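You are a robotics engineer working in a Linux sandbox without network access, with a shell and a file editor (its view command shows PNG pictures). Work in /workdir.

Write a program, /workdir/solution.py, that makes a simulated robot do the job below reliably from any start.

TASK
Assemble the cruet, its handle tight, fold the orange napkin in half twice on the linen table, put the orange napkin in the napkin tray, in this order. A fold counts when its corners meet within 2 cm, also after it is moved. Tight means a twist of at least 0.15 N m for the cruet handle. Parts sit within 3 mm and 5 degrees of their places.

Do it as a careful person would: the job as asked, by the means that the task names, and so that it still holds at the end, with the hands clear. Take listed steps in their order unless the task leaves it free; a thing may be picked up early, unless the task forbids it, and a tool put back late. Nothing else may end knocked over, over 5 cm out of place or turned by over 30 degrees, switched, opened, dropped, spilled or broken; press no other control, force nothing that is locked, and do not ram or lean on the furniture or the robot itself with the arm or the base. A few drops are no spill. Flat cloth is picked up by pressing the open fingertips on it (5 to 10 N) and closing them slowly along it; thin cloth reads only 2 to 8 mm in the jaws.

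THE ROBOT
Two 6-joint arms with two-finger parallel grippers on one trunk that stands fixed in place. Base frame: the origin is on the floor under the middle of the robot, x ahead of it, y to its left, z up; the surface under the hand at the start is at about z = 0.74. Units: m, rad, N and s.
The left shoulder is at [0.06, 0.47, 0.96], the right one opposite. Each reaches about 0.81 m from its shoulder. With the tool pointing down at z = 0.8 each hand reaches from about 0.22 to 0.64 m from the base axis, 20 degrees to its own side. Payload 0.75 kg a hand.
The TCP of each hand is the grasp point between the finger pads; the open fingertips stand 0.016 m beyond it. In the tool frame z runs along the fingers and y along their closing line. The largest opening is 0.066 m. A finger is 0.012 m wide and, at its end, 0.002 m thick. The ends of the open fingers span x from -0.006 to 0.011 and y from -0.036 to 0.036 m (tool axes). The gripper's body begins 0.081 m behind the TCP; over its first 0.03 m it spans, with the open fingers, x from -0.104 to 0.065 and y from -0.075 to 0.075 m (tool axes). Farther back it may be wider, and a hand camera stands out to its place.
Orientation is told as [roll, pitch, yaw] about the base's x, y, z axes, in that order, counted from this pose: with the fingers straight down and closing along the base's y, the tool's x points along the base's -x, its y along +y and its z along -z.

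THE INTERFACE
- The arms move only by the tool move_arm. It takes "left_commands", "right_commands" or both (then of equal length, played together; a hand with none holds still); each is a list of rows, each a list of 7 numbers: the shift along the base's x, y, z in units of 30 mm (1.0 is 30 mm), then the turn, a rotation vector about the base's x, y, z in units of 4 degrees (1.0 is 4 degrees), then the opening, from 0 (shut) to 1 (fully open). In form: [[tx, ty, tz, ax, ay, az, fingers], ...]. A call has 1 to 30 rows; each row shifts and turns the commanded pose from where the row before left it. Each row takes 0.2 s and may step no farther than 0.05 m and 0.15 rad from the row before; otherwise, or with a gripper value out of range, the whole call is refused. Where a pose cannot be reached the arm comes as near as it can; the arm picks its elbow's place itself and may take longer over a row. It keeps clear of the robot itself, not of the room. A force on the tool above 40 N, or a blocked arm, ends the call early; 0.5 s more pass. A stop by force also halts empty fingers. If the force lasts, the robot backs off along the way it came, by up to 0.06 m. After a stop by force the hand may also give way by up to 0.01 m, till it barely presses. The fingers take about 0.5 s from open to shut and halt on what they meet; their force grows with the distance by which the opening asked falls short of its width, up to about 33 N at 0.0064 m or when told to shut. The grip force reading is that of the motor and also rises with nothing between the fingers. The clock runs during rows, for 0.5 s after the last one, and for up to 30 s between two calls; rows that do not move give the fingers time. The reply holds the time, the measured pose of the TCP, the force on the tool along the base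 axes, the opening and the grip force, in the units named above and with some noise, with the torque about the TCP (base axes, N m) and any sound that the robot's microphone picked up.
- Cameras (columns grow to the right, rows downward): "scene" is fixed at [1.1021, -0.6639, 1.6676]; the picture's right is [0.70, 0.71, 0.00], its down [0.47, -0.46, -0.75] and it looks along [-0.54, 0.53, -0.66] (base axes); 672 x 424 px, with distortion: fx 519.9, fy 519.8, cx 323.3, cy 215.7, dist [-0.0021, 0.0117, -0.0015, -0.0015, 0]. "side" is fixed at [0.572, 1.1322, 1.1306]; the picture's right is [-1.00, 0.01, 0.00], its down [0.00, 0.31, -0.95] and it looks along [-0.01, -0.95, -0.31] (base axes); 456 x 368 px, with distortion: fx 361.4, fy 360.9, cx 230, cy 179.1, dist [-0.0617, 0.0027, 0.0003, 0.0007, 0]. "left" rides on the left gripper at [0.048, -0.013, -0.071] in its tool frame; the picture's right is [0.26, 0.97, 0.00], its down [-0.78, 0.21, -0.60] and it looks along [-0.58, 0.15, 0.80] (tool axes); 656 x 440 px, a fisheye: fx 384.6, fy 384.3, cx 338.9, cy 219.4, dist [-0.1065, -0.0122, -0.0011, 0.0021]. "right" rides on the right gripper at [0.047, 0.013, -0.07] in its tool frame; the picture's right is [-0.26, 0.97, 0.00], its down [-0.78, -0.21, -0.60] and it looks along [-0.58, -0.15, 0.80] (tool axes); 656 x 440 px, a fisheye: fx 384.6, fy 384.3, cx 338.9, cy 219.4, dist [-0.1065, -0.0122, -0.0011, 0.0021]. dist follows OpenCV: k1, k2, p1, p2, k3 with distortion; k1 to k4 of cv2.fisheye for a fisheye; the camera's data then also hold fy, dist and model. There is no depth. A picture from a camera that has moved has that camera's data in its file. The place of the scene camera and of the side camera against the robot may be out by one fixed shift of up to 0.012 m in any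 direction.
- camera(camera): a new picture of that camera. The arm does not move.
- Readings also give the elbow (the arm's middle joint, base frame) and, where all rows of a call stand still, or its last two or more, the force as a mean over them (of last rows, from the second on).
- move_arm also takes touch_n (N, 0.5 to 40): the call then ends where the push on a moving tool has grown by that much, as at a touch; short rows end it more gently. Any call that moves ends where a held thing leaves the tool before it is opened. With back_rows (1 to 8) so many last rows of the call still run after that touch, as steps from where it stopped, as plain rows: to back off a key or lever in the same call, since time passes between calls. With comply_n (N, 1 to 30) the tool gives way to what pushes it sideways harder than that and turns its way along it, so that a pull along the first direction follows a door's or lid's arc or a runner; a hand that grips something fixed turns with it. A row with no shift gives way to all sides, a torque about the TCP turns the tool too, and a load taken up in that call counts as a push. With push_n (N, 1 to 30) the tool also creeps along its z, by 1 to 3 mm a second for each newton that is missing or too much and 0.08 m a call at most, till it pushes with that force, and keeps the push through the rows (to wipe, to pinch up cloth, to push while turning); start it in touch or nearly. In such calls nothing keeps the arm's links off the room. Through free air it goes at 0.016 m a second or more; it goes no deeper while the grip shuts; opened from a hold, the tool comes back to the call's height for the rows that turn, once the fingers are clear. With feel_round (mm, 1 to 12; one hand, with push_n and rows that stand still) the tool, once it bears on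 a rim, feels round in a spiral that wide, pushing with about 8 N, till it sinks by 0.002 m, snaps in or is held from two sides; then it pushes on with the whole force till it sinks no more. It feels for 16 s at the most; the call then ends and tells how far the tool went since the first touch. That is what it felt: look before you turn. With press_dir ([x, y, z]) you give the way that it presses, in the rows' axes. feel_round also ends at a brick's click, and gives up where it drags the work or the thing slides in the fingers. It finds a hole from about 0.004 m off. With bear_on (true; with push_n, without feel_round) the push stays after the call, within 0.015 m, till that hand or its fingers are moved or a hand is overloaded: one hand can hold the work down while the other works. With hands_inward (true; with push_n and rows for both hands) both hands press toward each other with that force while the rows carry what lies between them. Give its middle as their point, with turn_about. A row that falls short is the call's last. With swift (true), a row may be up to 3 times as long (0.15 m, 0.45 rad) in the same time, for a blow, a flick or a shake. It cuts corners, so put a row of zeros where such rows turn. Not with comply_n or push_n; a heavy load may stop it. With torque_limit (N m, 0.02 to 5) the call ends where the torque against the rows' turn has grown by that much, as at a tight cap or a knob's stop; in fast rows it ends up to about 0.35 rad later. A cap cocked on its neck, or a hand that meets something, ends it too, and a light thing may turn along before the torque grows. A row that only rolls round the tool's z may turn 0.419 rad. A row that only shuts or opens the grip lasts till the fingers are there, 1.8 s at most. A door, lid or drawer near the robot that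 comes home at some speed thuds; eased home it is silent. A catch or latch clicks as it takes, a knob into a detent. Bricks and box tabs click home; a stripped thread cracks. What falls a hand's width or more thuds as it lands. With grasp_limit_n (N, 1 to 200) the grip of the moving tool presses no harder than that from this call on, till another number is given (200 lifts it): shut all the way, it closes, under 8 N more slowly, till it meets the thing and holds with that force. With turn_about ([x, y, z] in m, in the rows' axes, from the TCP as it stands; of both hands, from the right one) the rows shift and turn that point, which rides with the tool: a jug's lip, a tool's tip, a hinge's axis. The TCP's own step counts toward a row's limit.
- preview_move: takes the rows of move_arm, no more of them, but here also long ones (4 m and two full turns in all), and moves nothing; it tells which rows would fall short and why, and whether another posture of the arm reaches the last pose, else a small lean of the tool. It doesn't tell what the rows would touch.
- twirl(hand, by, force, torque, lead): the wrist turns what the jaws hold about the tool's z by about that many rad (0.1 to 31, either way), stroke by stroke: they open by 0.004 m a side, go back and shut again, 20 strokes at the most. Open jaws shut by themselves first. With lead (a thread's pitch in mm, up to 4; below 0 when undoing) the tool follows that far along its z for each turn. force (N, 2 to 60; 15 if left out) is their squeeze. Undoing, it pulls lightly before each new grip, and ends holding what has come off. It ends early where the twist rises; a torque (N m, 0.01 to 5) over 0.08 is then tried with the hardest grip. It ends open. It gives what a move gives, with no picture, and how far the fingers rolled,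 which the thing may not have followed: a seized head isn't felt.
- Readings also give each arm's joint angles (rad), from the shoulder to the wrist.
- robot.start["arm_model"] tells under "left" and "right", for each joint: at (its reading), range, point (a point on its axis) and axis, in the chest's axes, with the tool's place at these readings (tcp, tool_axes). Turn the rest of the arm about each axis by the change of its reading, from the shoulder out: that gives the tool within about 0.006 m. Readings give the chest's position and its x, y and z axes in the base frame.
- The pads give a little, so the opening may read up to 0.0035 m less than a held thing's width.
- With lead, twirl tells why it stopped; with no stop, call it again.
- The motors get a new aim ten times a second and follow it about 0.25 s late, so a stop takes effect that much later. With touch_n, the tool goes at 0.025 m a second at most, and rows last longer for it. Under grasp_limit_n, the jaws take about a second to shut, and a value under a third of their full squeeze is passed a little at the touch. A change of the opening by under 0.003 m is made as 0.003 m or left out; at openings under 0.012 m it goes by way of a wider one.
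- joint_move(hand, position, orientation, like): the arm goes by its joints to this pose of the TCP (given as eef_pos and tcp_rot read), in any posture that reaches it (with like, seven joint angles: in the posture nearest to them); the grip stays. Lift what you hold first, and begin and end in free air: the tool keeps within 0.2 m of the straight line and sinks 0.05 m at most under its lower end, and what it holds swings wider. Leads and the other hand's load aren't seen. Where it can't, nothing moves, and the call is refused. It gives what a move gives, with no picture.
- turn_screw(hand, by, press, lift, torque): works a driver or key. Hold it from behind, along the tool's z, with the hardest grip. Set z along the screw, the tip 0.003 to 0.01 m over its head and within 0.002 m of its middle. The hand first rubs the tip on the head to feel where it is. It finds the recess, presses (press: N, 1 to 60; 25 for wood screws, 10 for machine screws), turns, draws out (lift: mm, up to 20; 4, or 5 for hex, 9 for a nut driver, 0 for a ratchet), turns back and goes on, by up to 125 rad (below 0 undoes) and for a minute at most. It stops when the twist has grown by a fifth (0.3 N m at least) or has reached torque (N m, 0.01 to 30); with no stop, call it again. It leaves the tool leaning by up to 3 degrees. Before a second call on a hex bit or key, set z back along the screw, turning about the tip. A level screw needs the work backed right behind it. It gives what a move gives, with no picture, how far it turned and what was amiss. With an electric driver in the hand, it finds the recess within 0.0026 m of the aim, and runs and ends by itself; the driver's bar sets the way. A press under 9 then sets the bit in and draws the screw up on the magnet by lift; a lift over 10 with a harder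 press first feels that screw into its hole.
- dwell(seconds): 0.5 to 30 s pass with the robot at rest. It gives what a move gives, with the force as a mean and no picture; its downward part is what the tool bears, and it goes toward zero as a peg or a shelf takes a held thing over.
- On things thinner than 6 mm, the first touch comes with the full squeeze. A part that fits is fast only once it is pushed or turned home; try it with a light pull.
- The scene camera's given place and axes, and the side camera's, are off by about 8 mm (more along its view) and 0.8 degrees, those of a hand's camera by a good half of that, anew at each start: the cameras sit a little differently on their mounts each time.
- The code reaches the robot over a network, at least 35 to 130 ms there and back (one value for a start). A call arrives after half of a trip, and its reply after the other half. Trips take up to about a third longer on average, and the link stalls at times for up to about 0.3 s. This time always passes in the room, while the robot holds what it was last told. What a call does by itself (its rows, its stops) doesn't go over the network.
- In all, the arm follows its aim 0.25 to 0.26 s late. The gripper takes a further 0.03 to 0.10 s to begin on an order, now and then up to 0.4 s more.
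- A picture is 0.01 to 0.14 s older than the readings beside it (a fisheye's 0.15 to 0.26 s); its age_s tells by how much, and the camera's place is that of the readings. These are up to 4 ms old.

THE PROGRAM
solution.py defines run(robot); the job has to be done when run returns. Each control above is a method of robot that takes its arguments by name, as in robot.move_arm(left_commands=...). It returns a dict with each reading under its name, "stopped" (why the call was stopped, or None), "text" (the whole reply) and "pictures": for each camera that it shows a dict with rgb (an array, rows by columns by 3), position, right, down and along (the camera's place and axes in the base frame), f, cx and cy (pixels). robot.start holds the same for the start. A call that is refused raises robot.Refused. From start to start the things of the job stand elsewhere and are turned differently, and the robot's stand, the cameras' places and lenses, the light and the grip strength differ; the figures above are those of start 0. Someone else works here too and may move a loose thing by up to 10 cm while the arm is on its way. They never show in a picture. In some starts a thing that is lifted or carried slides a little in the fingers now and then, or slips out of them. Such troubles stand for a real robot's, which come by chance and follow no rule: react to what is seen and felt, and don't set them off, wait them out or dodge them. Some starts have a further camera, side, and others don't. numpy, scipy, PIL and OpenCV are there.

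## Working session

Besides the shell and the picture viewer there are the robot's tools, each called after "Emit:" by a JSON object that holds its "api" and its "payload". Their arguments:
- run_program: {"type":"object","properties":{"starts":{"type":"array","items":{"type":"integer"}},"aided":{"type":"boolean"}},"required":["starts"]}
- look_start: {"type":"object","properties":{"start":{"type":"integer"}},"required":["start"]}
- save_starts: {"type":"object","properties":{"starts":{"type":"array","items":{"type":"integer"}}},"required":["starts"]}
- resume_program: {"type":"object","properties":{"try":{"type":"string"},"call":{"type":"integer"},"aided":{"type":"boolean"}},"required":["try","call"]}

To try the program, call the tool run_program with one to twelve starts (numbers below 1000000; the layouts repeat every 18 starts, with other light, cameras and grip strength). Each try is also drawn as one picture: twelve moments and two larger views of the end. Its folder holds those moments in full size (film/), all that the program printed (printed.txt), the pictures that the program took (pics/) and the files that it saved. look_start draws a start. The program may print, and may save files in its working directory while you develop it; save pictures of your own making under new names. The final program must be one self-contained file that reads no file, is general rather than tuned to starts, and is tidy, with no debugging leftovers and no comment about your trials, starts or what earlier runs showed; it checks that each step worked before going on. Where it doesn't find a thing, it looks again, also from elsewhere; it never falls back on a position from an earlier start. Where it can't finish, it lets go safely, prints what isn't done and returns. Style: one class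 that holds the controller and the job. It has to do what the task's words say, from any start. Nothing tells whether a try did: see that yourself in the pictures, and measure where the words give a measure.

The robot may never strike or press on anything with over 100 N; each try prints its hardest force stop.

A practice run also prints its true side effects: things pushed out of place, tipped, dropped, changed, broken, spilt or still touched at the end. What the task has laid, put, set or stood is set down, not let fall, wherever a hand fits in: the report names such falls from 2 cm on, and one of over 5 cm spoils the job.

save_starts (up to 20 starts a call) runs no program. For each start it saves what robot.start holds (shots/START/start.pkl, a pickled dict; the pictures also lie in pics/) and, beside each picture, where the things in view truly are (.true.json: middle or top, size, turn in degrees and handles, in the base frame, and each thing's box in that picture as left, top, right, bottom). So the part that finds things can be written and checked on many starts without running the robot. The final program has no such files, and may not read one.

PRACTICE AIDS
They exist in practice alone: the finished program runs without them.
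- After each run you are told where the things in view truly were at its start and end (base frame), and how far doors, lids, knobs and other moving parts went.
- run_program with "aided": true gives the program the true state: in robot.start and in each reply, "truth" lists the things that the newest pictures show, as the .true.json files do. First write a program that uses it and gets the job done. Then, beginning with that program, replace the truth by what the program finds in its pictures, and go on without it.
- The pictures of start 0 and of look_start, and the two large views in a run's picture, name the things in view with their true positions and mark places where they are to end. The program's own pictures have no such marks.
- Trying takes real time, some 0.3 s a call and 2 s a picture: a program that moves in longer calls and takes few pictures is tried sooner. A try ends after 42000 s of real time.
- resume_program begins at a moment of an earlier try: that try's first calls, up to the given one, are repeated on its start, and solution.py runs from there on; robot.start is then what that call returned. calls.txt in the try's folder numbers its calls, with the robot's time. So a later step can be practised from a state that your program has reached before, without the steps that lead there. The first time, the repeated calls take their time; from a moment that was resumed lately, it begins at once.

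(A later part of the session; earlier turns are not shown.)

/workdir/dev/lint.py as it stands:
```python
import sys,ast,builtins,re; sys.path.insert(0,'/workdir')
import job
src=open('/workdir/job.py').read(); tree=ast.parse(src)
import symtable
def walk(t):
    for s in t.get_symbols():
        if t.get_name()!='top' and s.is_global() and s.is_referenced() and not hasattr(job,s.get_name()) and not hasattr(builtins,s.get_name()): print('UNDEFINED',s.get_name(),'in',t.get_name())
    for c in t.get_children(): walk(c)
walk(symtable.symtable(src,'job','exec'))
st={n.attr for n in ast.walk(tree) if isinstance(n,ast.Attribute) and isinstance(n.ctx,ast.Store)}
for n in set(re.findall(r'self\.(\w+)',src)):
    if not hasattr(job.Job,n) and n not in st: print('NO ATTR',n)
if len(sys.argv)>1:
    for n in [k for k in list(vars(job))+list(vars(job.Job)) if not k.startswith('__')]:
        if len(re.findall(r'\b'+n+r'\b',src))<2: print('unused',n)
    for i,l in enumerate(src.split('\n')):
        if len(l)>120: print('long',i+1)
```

```bash
cd /workdir && sed -n 1405,1847p solution.py
```

```text
    def stand_back(self, ahead=0.3, aside=0.24):
        self.move({hand: self.tips_at(hand, np.array([ahead, aside * SIDE[hand], TABLE_Z + 0.23]),
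                                      pointing_down(-0.9 * SIDE[hand])) for hand in HANDS}, step=0.04)
        for hand in HANDS:
            self.reset_aim(hand)

    def overviews(self):
        """Pictures of the table from all cameras, with the hands somewhere else each time."""
        for spot in ((0.3, 0.24), (0.26, 0.4), (0.4, 0.45)):
            self.stand_back(*spot)
            yield [self.look(camera) for camera in ("scene", *HANDS)]

    def find_napkin(self, shape):
        """The outline of the napkin, which has to lie flat in that shape."""
        for views in self.overviews():
            for self.napkin in (cloth_outline(views, shape.yaw), cloth_outline(views[:1], shape.yaw)):
                if self.napkin and np.abs(self.napkin.size - shape.size - 0.008).max() < 0.036:
                    return self.napkin
        raise Unfinished(f"the napkin is not seen to lie {shape.name}")

    def check_unmoved(self, hands):
        """Before the fingers come down on the napkin, see that it still lies where it was found."""
        points = self.napkin.points[None, ::5]
        votes = sum(cloth_votes(view, points) / norm(points - view.place) for view in map(self.look, ("scene", *hands)))
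        if np.mean(votes < 0) * self.napkin.size.min() > 0.035:
            raise Missed("the napkin has been moved")

    def check_lifted(self, hand, start, end):
        """See that no layer has stayed on the table along a line from which the napkin was raised."""
        if np.mean(cloth_votes(self.look(hand), np.linspace(start, end, 20)[None]) > 0) > 0.4:
            raise Missed("a layer of the napkin has stayed on the table")

    def find_tray(self):
        """The middle of the napkin tray's rim and the way across it that leads to the left."""
        for spot, yaw in (((0.45, 0.3), 0.0), ((0.45, 0.3), -1.57), ((0.45, 0.45), 0.0), ((0.6, 0.3), 0.0)):
            self.move({"left": viewpoint(at_height(spot, TABLE_Z), 0.25, yaw, 0.13)}, step=0.04)
            tray = square_rim([self.look("scene"), self.look("left")], at_height(spot, RIM_Z))
            if tray:
                return tray
        raise Unfinished("the napkin tray is not to be seen")


    # ---- Taking hold of cloth ----

    def press(self, hand, pose):
        """Go down from a pose until the fingertips press with about 7 N; returns the place that they are kept from."""
        self.settle(hand, pose, TIPS, 0.0015)
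        level, depth = self.tips(hand)[2], 0.012
        for _ in range(4):
            self.lower(hand, depth, step=0.004)
            level -= depth
            depth = 0.0045 - (self.tips(hand)[2] - level)
            if depth < 0.0008:
                break
        return at_height(self.tips(hand), level)

    def outward(self, hand, place):
        return bearing(heading(place - self.arms[hand].true.points[0]))

    def shut(self, hand, poses, openings):
        """Shut the fingers slowly on the napkin while the hand goes through poses."""
        self.taken[hand] = poses[-1]
        if self.follow({hand: poses}, rest=5, openings=openings):
            self.set_opening([hand], 0, rows=6)
            self.reset_aim(hand)

    def pinch(self, hand, poses, openings, give=0.0):
        """Press the fingertips down from the first pose and shut them slowly, along the others."""
        (place, tool), self.arms[hand].opening = poses[0], openings[0]
        self.move({hand: (place + 0.06 * UP, tool)})
        self.check_unmoved([hand])
        self.move({hand: (place + 0.005 * UP, tool)}, step=0.02)
        shift = self.press(hand, poses[0]) - place - tool @ TIPS + give - 0.003 * self.outward(hand, place)
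        self.shut(hand, [(place + shift, tool) for place, tool in poses], openings)
        self.check_hold([hand])

    def nip(self, hand, spot, yaw):
        """Pinch up a pleat that runs along yaw."""
        self.pinch(hand, [self.tips_at(hand, spot + 0.009 * UP, pointing_down(yaw))] * 7, np.linspace(0.044, 0, 7))

    def scoop(self, hand, spot, yaw, tilts):
        """Take up an edge on the left of yaw: one finger rests on a spot while the other sweeps the edge up to it."""
        openings = np.linspace(0.064, 0, 9)
        poses = [self.tips_at(hand, off(Record(origin=spot, yaw=yaw), 0, opening / 2, 0.01),
                              turn(-tilt * bearing(yaw)) @ pointing_down(yaw))
                 for opening, tilt in zip(openings, np.linspace(*tilts, 9))]
        self.pinch(hand, poses, openings, 0.003 * bearing(yaw - np.pi / 2))

    def spade_pose(self, hand, corner, style, ahead, aside, height=0.006, progress=1.0, swivel=0.0):
        """The pose with one finger slanting above the other, the lower one's tip ahead and inboard of a corner."""
        slant, roll = [style.side * np.interp(progress, (0, 1), angles) for angles in (style.slants, style.rolls)]
        tool = pitched(hand, corner.yaw - slant - style.side * swivel, style.pitch - swivel / 8, 0.0, style.spin - roll)
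        tips = off(corner, ahead, -style.side * aside, height) + (style.opening / 2 + 0.002) * upper_side(tool)
        return tips - tool @ TIPS, tool

    def slip_under(self, hand, corner, style, entry):
        """Slip the lower finger under a raised edge, so far from its corner, and slide it to where it is to grip."""
        self.arms[hand].opening = style.opening
        points = ((-0.02, entry - 0.008, 0.035, 0), (-0.022, entry, style.height, 0), (0.018, entry, style.height, 0),
                  (0.018, max(entry - 0.04, style.grip[1]), 0.006, 0.67), style.grip)
        goals = [{hand: self.within_reach(hand, [self.spade_pose(hand, corner, style, *point, swivel=swivel)
                                                 for swivel in np.linspace(0, 0.44, 12)])} for point in points]
        self.move(*goals[:2])
        self.move(*goals[2:], step=0.01)

    def margin(self, hand, corner, style):
        """How far the cloth reaches outward from the lower finger; somewhat too far if its edge is out of sight."""
        (ahead, aside), outward = style.grip, np.arange(0, 0.045, 0.001)
        line = np.array([[off(corner, ahead + 0.01, style.side * (out - aside), 0.007) for out in outward]])
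        votes = cloth_votes(self.look(hand), line)[0]
        return outward[votes > 0].max(initial=0 if (votes < 0).any() else aside + 0.009)

    def grip_corner(self, hand, corner, style):
        """Shift along the edge that lies on the lower finger until its corner is where it should be, and grip."""
        for _ in range(5):
            excess = self.margin(hand, corner, style) - style.grip[1]
            shift = 0.0 if -0.0125 < excess < 0.0055 else excess
            if shift:
                corner.origin = off(corner, 0, style.side * shift)
                self.move({hand: self.spade_pose(hand, corner, style, *style.grip)}, step=0.005)
            if shift <= 0:
                break
        self.grips[hand] = Record(margin=style.grip[1] + excess - shift, spin=style.spin)
        self.shut_on_lower_finger(hand, corner, style)

    def shut_on_lower_finger(self, hand, corner, style):
        place, tool = self.spade_pose(hand, corner, style, *style.grip, swivel=style.swivel)
        if style.swivel:
            self.move({hand: (place, tool)}, step=0.01)
        openings = np.linspace(style.opening, 0, 7)
        poses = [(place + (opening - style.opening) / 2 * upper_side(tool), tool) for opening in openings]
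        self.shut(hand, poses, openings)

    def hover(self, hand, corner, style, height):
        spot = off(corner, 0, style.side * (height - 0.05), height)
        self.move({hand: self.holding(hand, spot, pitched(hand, corner.yaw, 0.15, style.lean, style.spin))}, step=0.035)

    def find_corner(self, hand, corner, style):
        """The place of a corner, seen from close above."""
        edges, self.arms[hand].opening = [(0.06, 0), (0, 0), (0, -0.04 * style.side)][::style.side], OPENING
        self.hover(hand, corner, style, 0.06)
        seen = fit_edges([self.look(hand)], corner, edges, 0.05, 0.5)
        if not seen:
            raise Missed("a corner of the napkin is not where it should be")
        return seen.origin

    def take_corner(self, hand, corner, style, raised_points):
        """Grip a corner flat, by way of the point of its hem that the other hand raises for each try."""
        for closeness, raised in zip((1.0, 0.85), raised_points):
            place = self.find_corner(hand, corner, style)
            corner = Record(origin=place, yaw=heading(raised - place) + style.side * np.pi / 2)
            self.check_hold(set(HANDS) - {hand})
            self.slip_under(hand, corner, style, norm((raised - place)[:2]) - closeness * style.gap)
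            self.grip_corner(hand, corner, style)
            if self.holds_cloth(hand):
                return corner
            self.lift_off([hand])
        raise Missed("a corner of the napkin could not be gripped")

    def holding(self, hand, spot, tool, way=None):
        """The pose with the fingertips at a spot, leaning that way, or from the shoulder, until it is in reach."""
        axis = np.cross(self.outward(hand, spot) if way is None else way, UP)
        tools = [turn(lean * axis) @ tool for lean in np.arange(0, 1.1, 0.03)]
        poses = [(spot - leaning @ TIPS, leaning) for leaning in tools]
        return next((pose for pose in poses if self.reaches(hand, pose)), poses[-1])

    def holds_cloth(self, hand):
        return 0.0008 < self.width(hand) < 0.014

    def check_hold(self, hands):
        if not all(map(self.holds_cloth, hands)):
            raise Missed("the napkin is not in the fingers")

    def drop_flaps(self, poses, way, width):
        """Open the hands with the fingers on the cloth's side at rest, so that the held corners fall flat that way."""
        openings = np.linspace(0, width, 5)
        paths = {}
        for hand, (place, tool) in poses.items():
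            aside = at_height(tool[:, 1] * np.sign(tool[:, 1] @ way), abs(tool[2, 1]))
            paths[hand] = [self.holding(hand, place + tool @ TIPS + opening / 2 * aside, tool) for opening in openings]
        self.follow(paths, rest=3, openings=openings)
        self.lift_off(poses, 0.004 * way)

    def lift_off(self, hands, shift=0.0):
        self.move(*[{hand: self.holding(hand, self.tips(hand) + shift + rise * UP, self.pose(hand)[1])
                     for hand in hands} for rise in (0.005, 0.08)], step=0.015)

    def let_go(self, hands):
        self.set_opening(hands, 0.06)
        self.lift_off(hands)

    def set_down(self):
        """Take what the hands hold of the napkin back to where they took it, let it go and draw the hands out."""
        poses = {hand: (place + 0.025 * UP, tool) for hand, (place, tool) in self.taken.items()
                 if self.arms[hand].opening == 0 and self.holds_cloth(hand)}
        for hand in set(HANDS) - set(poses):
            self.set_opening([hand], max(self.arms[hand].opening, 0.03))
            self.draw_out(hand)
        if poses:
            self.move(poses, step=0.015)
            self.set_opening(poses, 0.055)
        for hand in poses:
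            self.draw_out(hand)

    def draw_out(self, hand):
        self.lift_off([hand], -0.045 * at_height(self.pose(hand)[1][:, 2], 0))

    # ---- Folding the napkin ----

    def slide_napkin(self, hem):
        """Draw the open napkin by its leading half until its near hem lies where both hands can slip under it."""
        def at(hand, frame, height):
            spot = off(frame, 0.255 if shift[0] > -0.015 else 0.06, 0.135 * SIDE[hand], height)
            return self.tips_at(hand, spot, pointing_down(heading(self.outward(hand, spot))))

        shift, spin = OPEN_HEM.origin - hem.origin, OPEN_HEM.yaw - hem.yaw
        self.set_opening(HANDS, 0.015, rows=1)
        self.move({hand: at(hand, hem, 0.07) for hand in HANDS})
        self.check_unmoved(HANDS)
        self.move({hand: at(hand, hem, 0.02) for hand in HANDS})
        frames = [Record(origin=hem.origin + t * shift, yaw=hem.yaw + t * spin) for t in np.linspace(0, 1, 20)]
        levels = {hand: self.press(hand, at(hand, hem, 0.01))[2] - TABLE_Z for hand in HANDS}
        self.follow({hand: [at(hand, frame, levels[hand]) for frame in frames] for hand in HANDS}, push_n=4)
        self.lift_off(HANDS)

    def take_hem(self, hem):
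        """Take the near hem by its corners: each hand in turn raises it for the other."""
        self.nip("left", off(hem, 0.012), hem.yaw)
        tool = turn(-0.65 * bearing(hem.yaw)) @ pointing_down(hem.yaw - 0.25)
        self.move({"left": self.holding("left", off(hem, 0.02, 0, 0.06), tool)}, step=0.015)
        corner = Record(origin=off(hem, -0.015, -0.135), yaw=hem.yaw - 0.1)
        self.take_corner("right", corner, UNDER_PLEAT, repeat(off(hem, 0.008)))
        self.let_go(["left"])
        corner = Record(origin=off(hem, -0.035, 0.12), yaw=hem.yaw + 0.14)
        self.hover("left", corner, UNDER_CORNER, 0.1)
        self.take_corner("left", corner, UNDER_CORNER, self.raise_corner(hem))

    def raise_corner(self, hem):
        """Hold the right corner up so that the hem hangs taut from it, farther out each time."""
        for aside in (0.147, 0.175):
            spot = off(hem, 0.04, self.grips["right"].margin - aside, 0.16)
            self.move({"right": self.holding("right", spot, pitched("right", 0.3, -0.1, 0.3))})
            yield spot - 0.022 * bearing(hem.yaw)

    def off_centre(self):
        """How far left of the held hem's middle the middle between the hands is."""
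        return (self.grips["right"].margin - self.grips["left"].margin) / 2

    def hem_poses(self, hem, ahead, height, pitch=0.0, lean=0.28):
        """Poses that hold the hem by its corners, ahead of the line on which it is to lie."""
        way = bearing(hem.yaw) if pitch < 0 else None
        return {hand: self.holding(hand, off(hem, ahead, self.off_centre() + SIDE[hand] * self.span / 2, height),
                                   pitched(hand, hem.yaw, pitch, lean, grip.spin), way)
                for hand, grip in self.grips.items()}

    def lower_hem(self, hem, by_corners=True):
        """The hem that lies on the table under the hands, found by its corners or else by its line alone."""
        views = [self.look(camera) for camera in ("scene", *HANDS)]
        if by_corners:
            return fit_edges(views, hem, [(0.04, HALF), (0, HALF), (0, -HALF), (0.04, -HALF)], 0.03, 0.12) or hem
        line = fit_edges(views, hem, [(0, HALF - 0.02), (0, 0.02 - HALF)], 0.03, 0.08) or hem
        return Record(origin=off(hem, (line.origin - hem.origin) @ bearing(line.yaw)), yaw=line.yaw)

    def stretch(self, hem, length, *point):
        """Part the hands until the edge between them holds them back."""
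        for self.span in length - sum(grip.margin for grip in self.grips.values()) + np.arange(-0.012, 0.05, 0.007):
            self.move(self.hem_poses(hem, *point), step=0.018, rest=2)
            lag = self.span - norm(self.tips("left") - self.tips("right"))
            if lag > 0.005:
                break
        self.span -= lag - 0.002
        self.check_hold(HANDS)

    def hang(self):
        """Lift the napkin over where it is to lie; the taut hem tells how far from its corner the left hand holds."""
        self.stretch(OPEN_HEM, 2 * HALF, 0.05, 0.13)
        self.grips["left"].margin = 2 * HALF + 0.01 - self.span - self.grips["right"].margin
        self.move(self.hem_poses(OPEN_HEM, 0.09, 0.35), self.hem_poses(FOLDED_HEM, -0.02, 0.35), step=0.02, rest=10)

    def lay_leg(self, hem, leg):
        """Lead the held hem along a leg that is aimed at the lower hem; returns the last poses."""
        aim = Record(origin=off(hem, *HEM_AIM[:2]), yaw=hem.yaw + HEM_AIM[2])
        path = [self.hem_poses(aim, *point) for point in leg]
        self.move(*path, step=0.012)
        self.check_hold(HANDS)
        return path[-1]

    def lay_folded(self):
        """Lay the lower half of the hanging napkin down and bring the upper half back, anew if that drags it along."""
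        hem = Record(origin=off(FOLDED_HEM, 0.003, -0.008), yaw=FOLDED_HEM.yaw + 0.015)
        self.lay_leg(hem, LAYING_OUT)
        hem = self.lower_hem(hem, by_corners=False)
        for leg in (LAYING_BACK, LAYING_ANEW, LAYING_ANEW):
            self.lay_leg(hem, leg)
            before = self.lower_hem(hem)
            poses = self.lay_leg(before, LAYING_DOWN)
            hem = self.lower_hem(Record(origin=off(before, -0.007), yaw=before.yaw))
            dragged = [(before.origin - off(hem, 0, left)) @ bearing(before.yaw) for left in (-HALF, HALF)]
            if np.mean(dragged) < 0.0075 and max(dragged) < 0.015:
                break
        self.drop_flaps(poses, -bearing(before.yaw), 0.04)

    def take_crease(self, strip):
        """The right hand raises the middle of the first fold for the left to grip its end; returns where to hold it."""
        crease = Record(origin=strip.corners[0], yaw=strip.yaw - np.pi / 2)
        across, along, _ = ((strip.points - crease.origin) @ turn(UP * crease.yaw)).T
        crease.origin = off(crease, across[np.abs(along - 0.165) < 0.015].min(initial=0.03) + 0.006)
        self.nip("right", off(crease, next(self.insets), 0.165), crease.yaw + np.pi)
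        tool = turn(-0.5 * bearing(crease.yaw)) @ pointing_down(crease.yaw + np.pi)
        self.move({"right": self.holding("right", off(crease, 0.016, 0.165, 0.06), tool)}, step=0.015)
        corner = Record(origin=off(crease, -0.028, 0.04), yaw=crease.yaw - 0.15)
        corner = self.take_corner("left", corner, UNDER_CREASE, repeat(off(crease, 0.008, 0.165)))
        self.let_go(["right"])
        drawn_in = max((corner.origin - crease.origin) @ bearing(strip.yaw) - 0.035, 0)
        return Record(origin=corner.origin - drawn_in * bearing(strip.yaw), yaw=strip.yaw - 0.14)

    def take_pair(self, fold):
        """The left hand raises the strip's end for the right to grip its two open corners, which are returned."""
        pair, top = Record(origin=off(fold, -0.012, -0.17), yaw=fold.yaw), off(fold, 0.02, -0.044, 0.058)
        self.hover("right", pair, UNDER_FOLD, 0.08)
        self.move({"left": self.holding("left", top, pitched("left", fold.yaw - 1.45, 0.8, 0.0, np.pi))}, step=0.01)
        place = self.take_corner("right", pair, UNDER_FOLD, repeat(top - 0.02 * bearing(fold.yaw))).origin
        return Record(origin=place, yaw=fold.yaw)

    def regrip_fold(self, fold, pair):
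        """The left hand lets the fold go and grips its corner from the strip's end, which the right now raises."""
        tool = pitched("right", pair.yaw + UNDER_FOLD.slants[1] + UNDER_FOLD.swivel, 0.7, 0.0, -0.1)
        poses = {"left": self.holding("left", off(fold, 0.012, -0.035, 0.025), self.pose("left")[1])}
        self.move({"right": self.holding("right", off(pair, 0.025, 0.024, 0.02), tool), **poses}, step=0.01)
        self.drop_flaps(poses, bearing(fold.yaw + np.pi / 2), 0.06)
        fold = Record(origin=off(fold, -0.02, -0.012), yaw=fold.yaw)
        self.hover("left", fold, UNDER_PAIR, 0.08)
        self.move({"right": self.holding("right", off(pair, 0.03, 0.046, 0.06), tool)}, step=0.01)
        self.check_lifted("right", off(pair, 0.025, 0.012), off(pair, 0.025, 0.042))
        self.take_corner("left", fold, UNDER_PAIR, repeat(off(pair, 0.01, 0.046)))

    def far_end(self, end, radius):
        """The strip's end that lies on the table, found by its two free corners."""
        views = [self.look(camera) for camera in ("scene", *HANDS)]
        pair = Record(origin=off(end, 0, -STRIP / 2), yaw=end.yaw)
        pair = fit_edges(views, pair, [(-0.08, 0), (0, 0), (0, 0.16)], radius, 4 * radius) or pair
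        return Record(origin=off(pair, *END_AIM), yaw=pair.yaw + 0.01)

    def flip_end(self):
        """Draw the strip within reach by its near end and turn that end over onto the far one."""
        end = FAR_END
        self.stretch(end, STRIP, -0.17, 0.09, 0.2, 0.42)
        if self.span > STRIP - 0.022:
            raise Missed("the napkin's layers have parted")
        for leg, radius in zip(FLIPPING, (0.0, 0.07, 0.03)):
            self.check_hold(HANDS)
            end = self.far_end(end, radius) if radius else end
            self.move(*[self.hem_poses(end, *point, 0.42) for point in leg], step=0.012)
        self.drop_flaps(self.hem_poses(end, *FLIPPING[-1][-1], 0.42), bearing(end.yaw), 0.04)

    def near_hem(self):
        napkin = self.find_napkin(SPREAD)
        return Record(origin=napkin.corners[:2].mean(0), yaw=heading(napkin.corners[0] - napkin.corners[1]) - np.pi / 2)

    def first_fold(self):
        hem = self.near_hem()
        for slack in (0.015, 0.03):
            if norm(hem.origin - OPEN_HEM.origin) > slack or abs(hem.yaw - OPEN_HEM.yaw) > 3.5 * slack:
                self.slide_napkin(hem)
                hem = self.near_hem()
        self.take_hem(hem)
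        self.hang()
        self.lay_folded()
        self.find_napkin(HALVED)

    def second_fold(self):
        fold = self.take_crease(self.find_napkin(HALVED))
        self.regrip_fold(fold, self.take_pair(fold))
        self.flip_end()
        self.find_napkin(QUARTERED)

    # ---- Putting the napkin away ----

    def take_side(self, square):
        """Grip all layers flat at the middle of the first fold, which the right hand raises by the second."""
        spine = Record(origin=square.corners[0], yaw=square.yaw)
        side = Record(origin=off(spine, HALF), yaw=spine.yaw - np.pi / 2)
        self.scoop("right", off(spine, 0.045, -0.028), spine.yaw + np.pi / 2, (0.04, 0.08))
        tool = pitched("right", spine.yaw, 0.55, 0.4)
        self.move({"right": self.holding("right", off(spine, 0.04, -0.035, 0.055), tool)}, step=0.01)
        self.move({"left": self.spade_pose("left", side, UNDER_SIDE, -0.08, 0.06, 0.12)}, step=0.035)
        self.slip_under("left", side, UNDER_SIDE, 0.105)
        self.move({"right": self.holding("right", off(spine, 0.04, -0.035, 0.02), tool)}, step=0.01)
        self.shut_on_lower_finger("left", side, UNDER_SIDE)
        self.check_hold(["left"])
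        self.drop_flaps({"right": self.pose("right")}, -bearing(spine.yaw), 0.05)
        self.move({"right": self.holding("right", off(spine, 0, -0.25, 0.22), pointing_down(0.9))}, step=0.04)
        return side

    def lay_in_tray(self, side, tray):
        """Draw the folded napkin over the tray's rim and lay it down on the floor of the tray."""
        def at(spot, yaw, pitch):
            return {"left": self.holding("left", spot, pitched("left", yaw, pitch, 0.0, UNDER_SIDE.spin))}

        path = [at(off(tray, ahead, 0, height), tray.yaw - np.pi, pitch) for ahead, height, pitch in CARRYING]
        self.move(at(self.tips("left") + 0.03 * UP, side.yaw, 0.7), *path, step=0.012)
        self.drop_flaps(path[-1], bearing(tray.yaw), 0.03)

    def put_away(self):
        tray = self.find_tray()
        side = self.take_side(self.find_napkin(QUARTERED))
        again = square_rim([self.look("scene")], tray.origin)
        if again and again.merit > SURE and norm(again.origin - tray.origin) > 0.025:
            tray = again
        self.lay_in_tray(side, tray)
        inside = (self.find_napkin(QUARTERED).points - tray.origin) @ turn(UP * tray.yaw)[:, :2]
        if np.mean(np.abs(inside).max(1) < RIM / 2) < 0.95:
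            raise Unfinished("the napkin is not within the tray's rim")

    # ---- The whole job ----

    def persist(self, step):
        """Do a step, beginning anew when the napkin was missed."""
        for attempts_left in (3, 2, 1, 0):
            try:
                return step()
            except Missed:
                if not attempts_left:
                    raise
                self.set_down()

    def run(self):
        steps = [("looking round", self.survey), ("assembling the cruet", self.assemble_cruet),
                 ("the napkin's first fold", self.first_fold), ("its second fold", self.second_fold),
                 ("putting it in the napkin tray", self.put_away)]
        try:
            while steps:
                self.persist(steps[0][1])
                steps.pop(0)
            print("The cruet is assembled and the folded napkin lies in its tray.")
        except (Unfinished, self.robot.Refused) as trouble:
            print(f"Stopped because {trouble}. Not done: {', '.join(name for name, _ in steps)}.")
            self.set_down()
        self.stand_back()


def run(robot):
    Job(robot).run()
```

```bash
cd /workdir && python3 -c "
import cv2,numpy as np
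cv2.imwrite('tmp/m1.png',np.vstack([cv2.imread(f'tmp/a{s}c.png') for s in (128,131)]))
cv2.imwrite('tmp/m2.png',np.vstack([cv2.imread(f'tmp/a{s}n.png') for s in (127,134)]))
"; python3 dev/lint.py x; grep -nE "open\(|pickle|truth|imwrite|imread" solution.py; head -20 solution.py
```

```text
"""Assemble the cruet, fold the orange napkin twice and lay it in the napkin tray."""
import re
from itertools import cycle, product, repeat
from types import SimpleNamespace as Record

import cv2
import numpy as np
from scipy.optimize import least_squares
from scipy.spatial.transform import Rotation

HANDS = ("left", "right")
UP = np.array([0.0, 0.0, 1.0])
UPRIGHT = np.eye(3)
FINGERS_DOWN = np.diag([-1.0, 1.0, -1.0])
JOINTS = [0, 1, 3, 4, 5, 6]           # the readings that belong to real joints
OPENING = 0.066
TIP = 0.016                           # fingertips beyond the TCP
TIPS = np.array([0.0033, 0, TIP])     # their middle, in the tool frame
TABLE_Z = 0.74
TRAY_Z = TABLE_Z + 0.004              # floor of the cruet tray
```

View /workdir/tmp/m1.png

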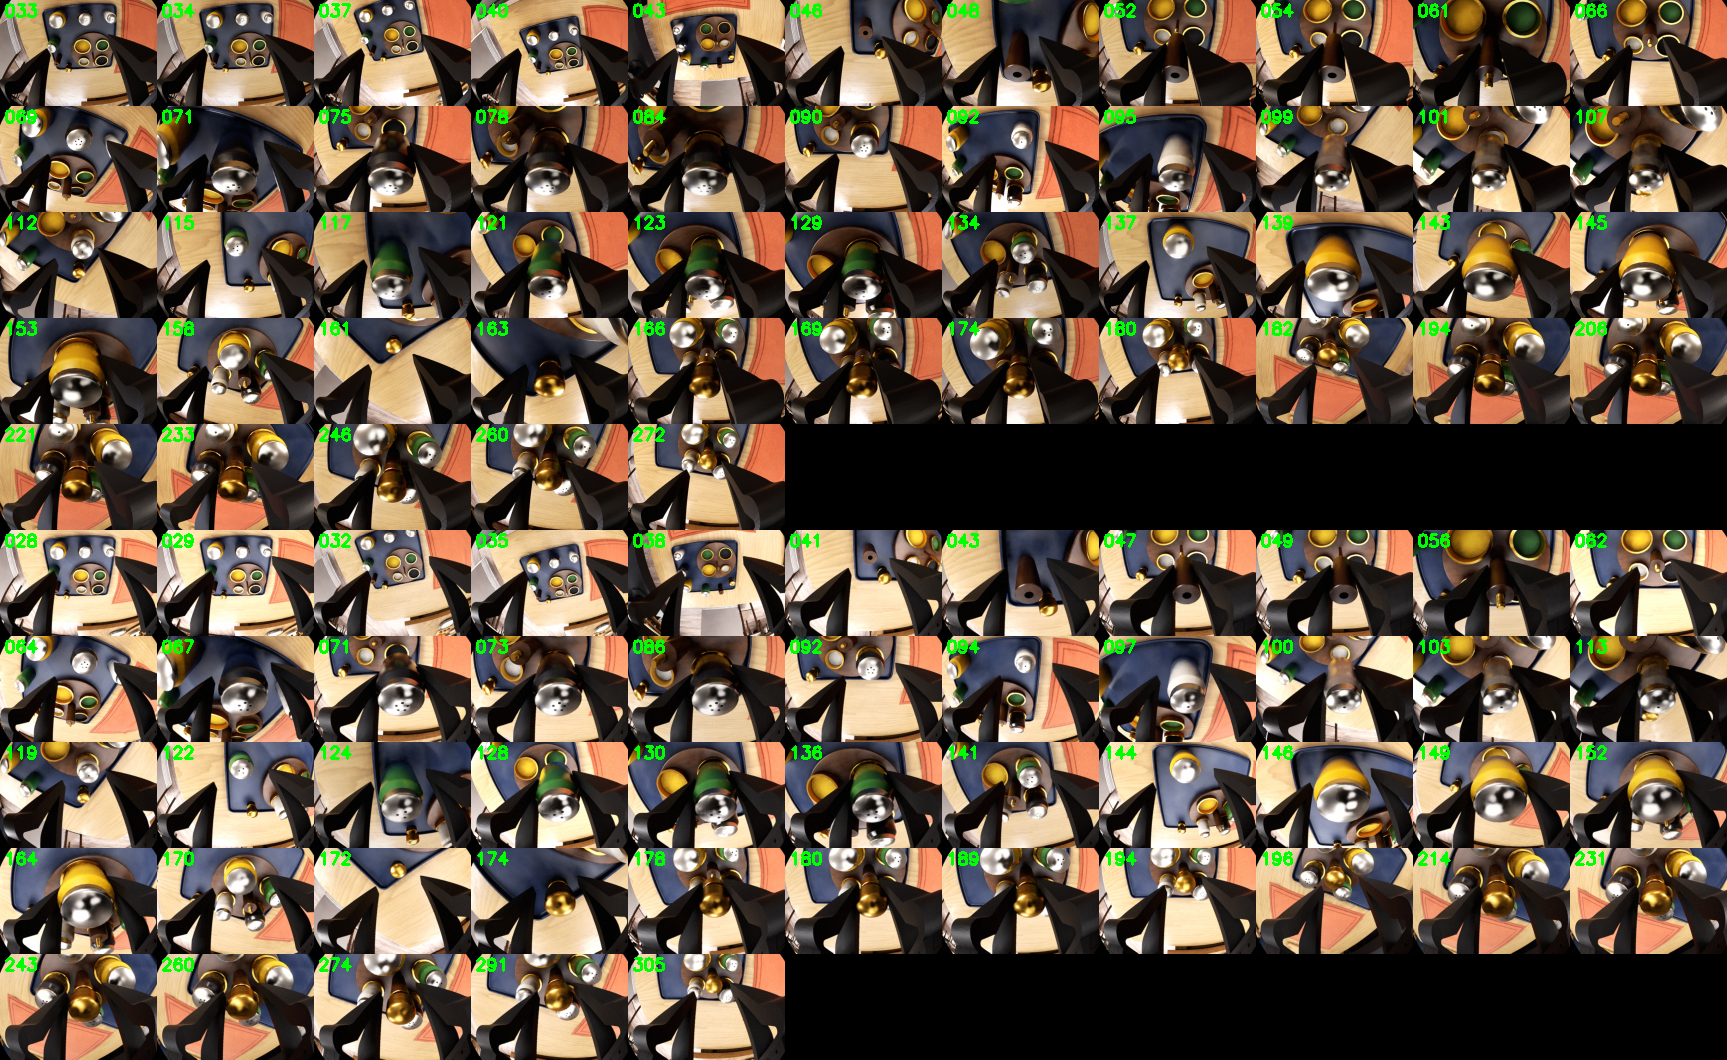

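View /workdir/tmp/m2.png

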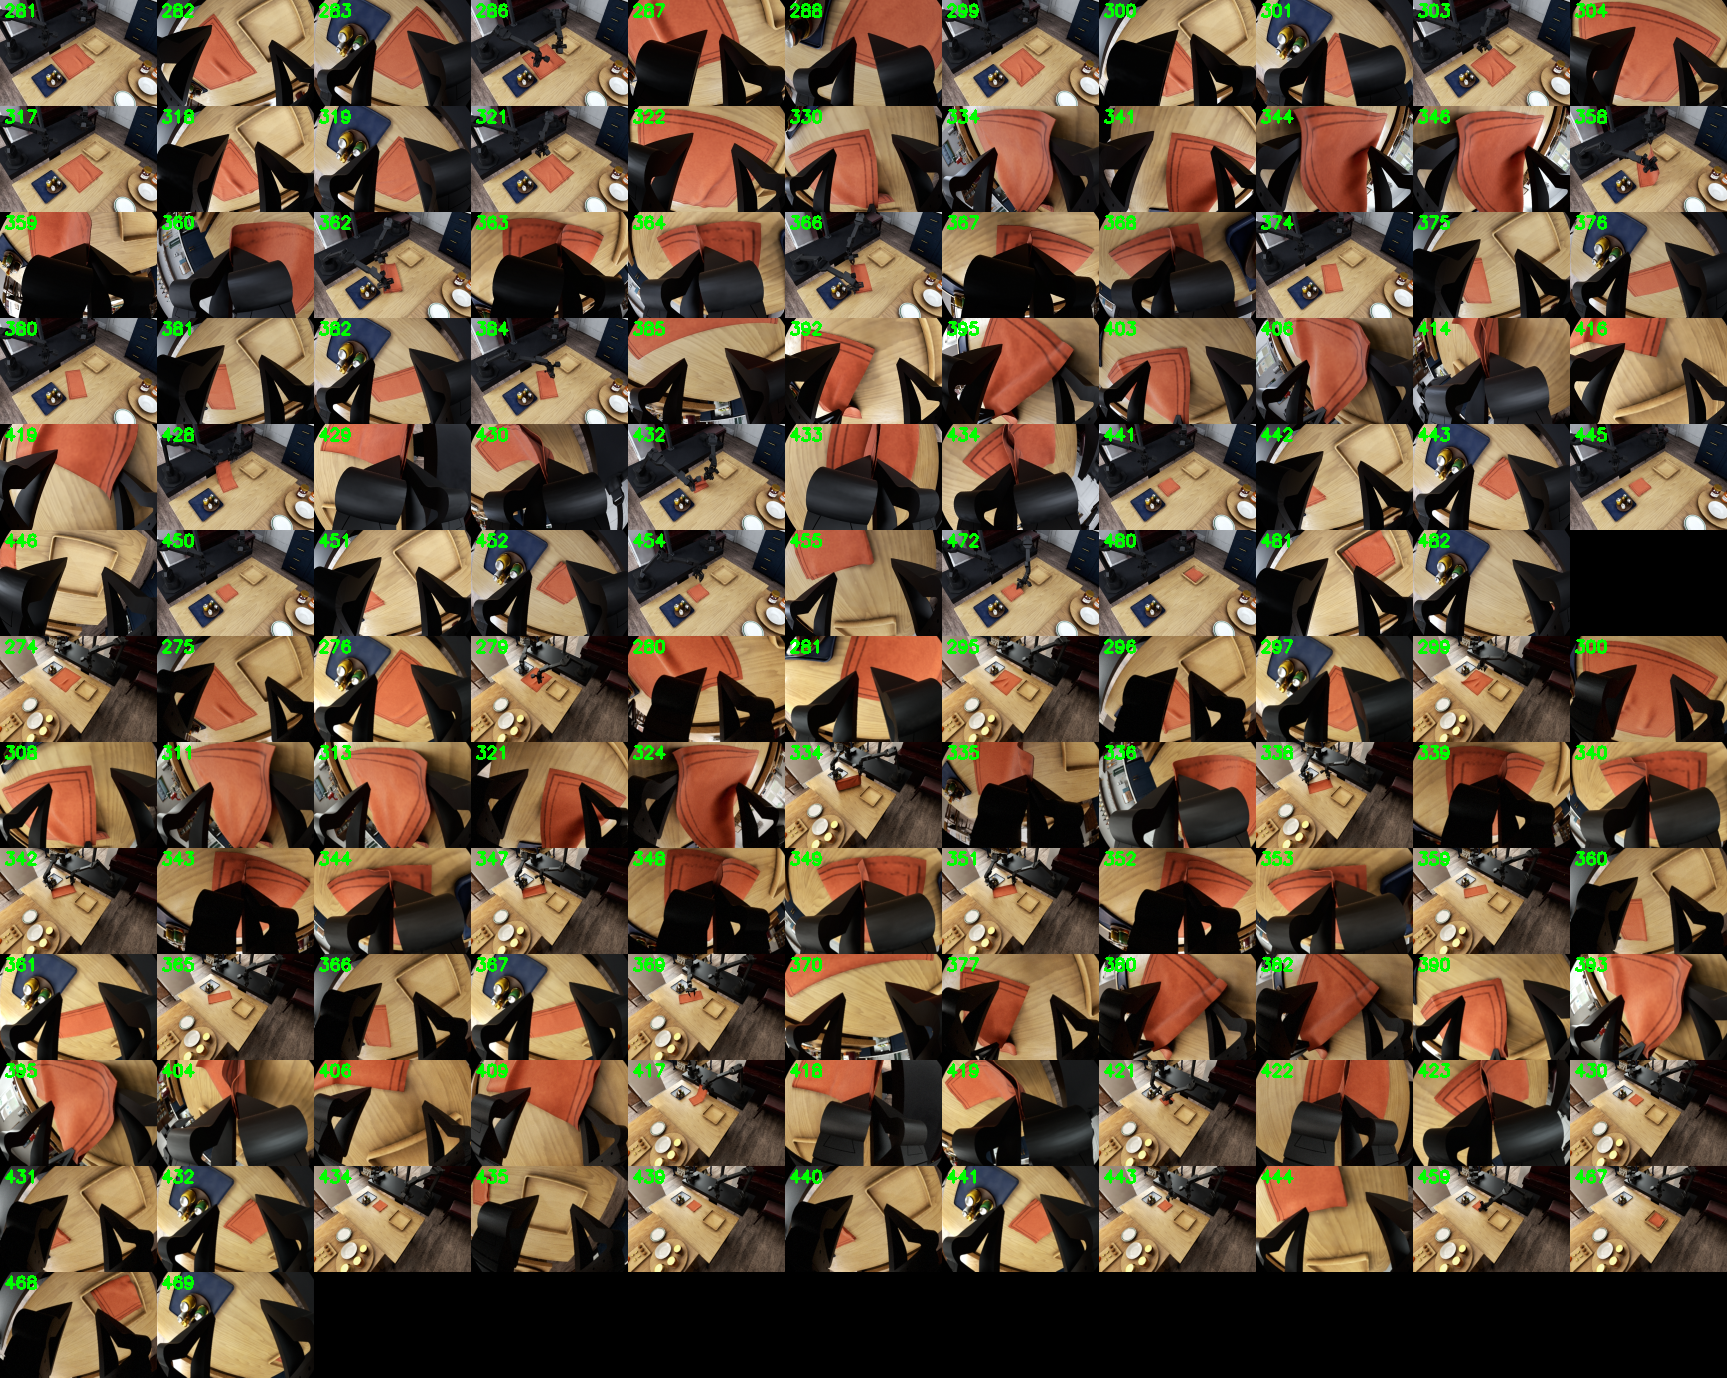

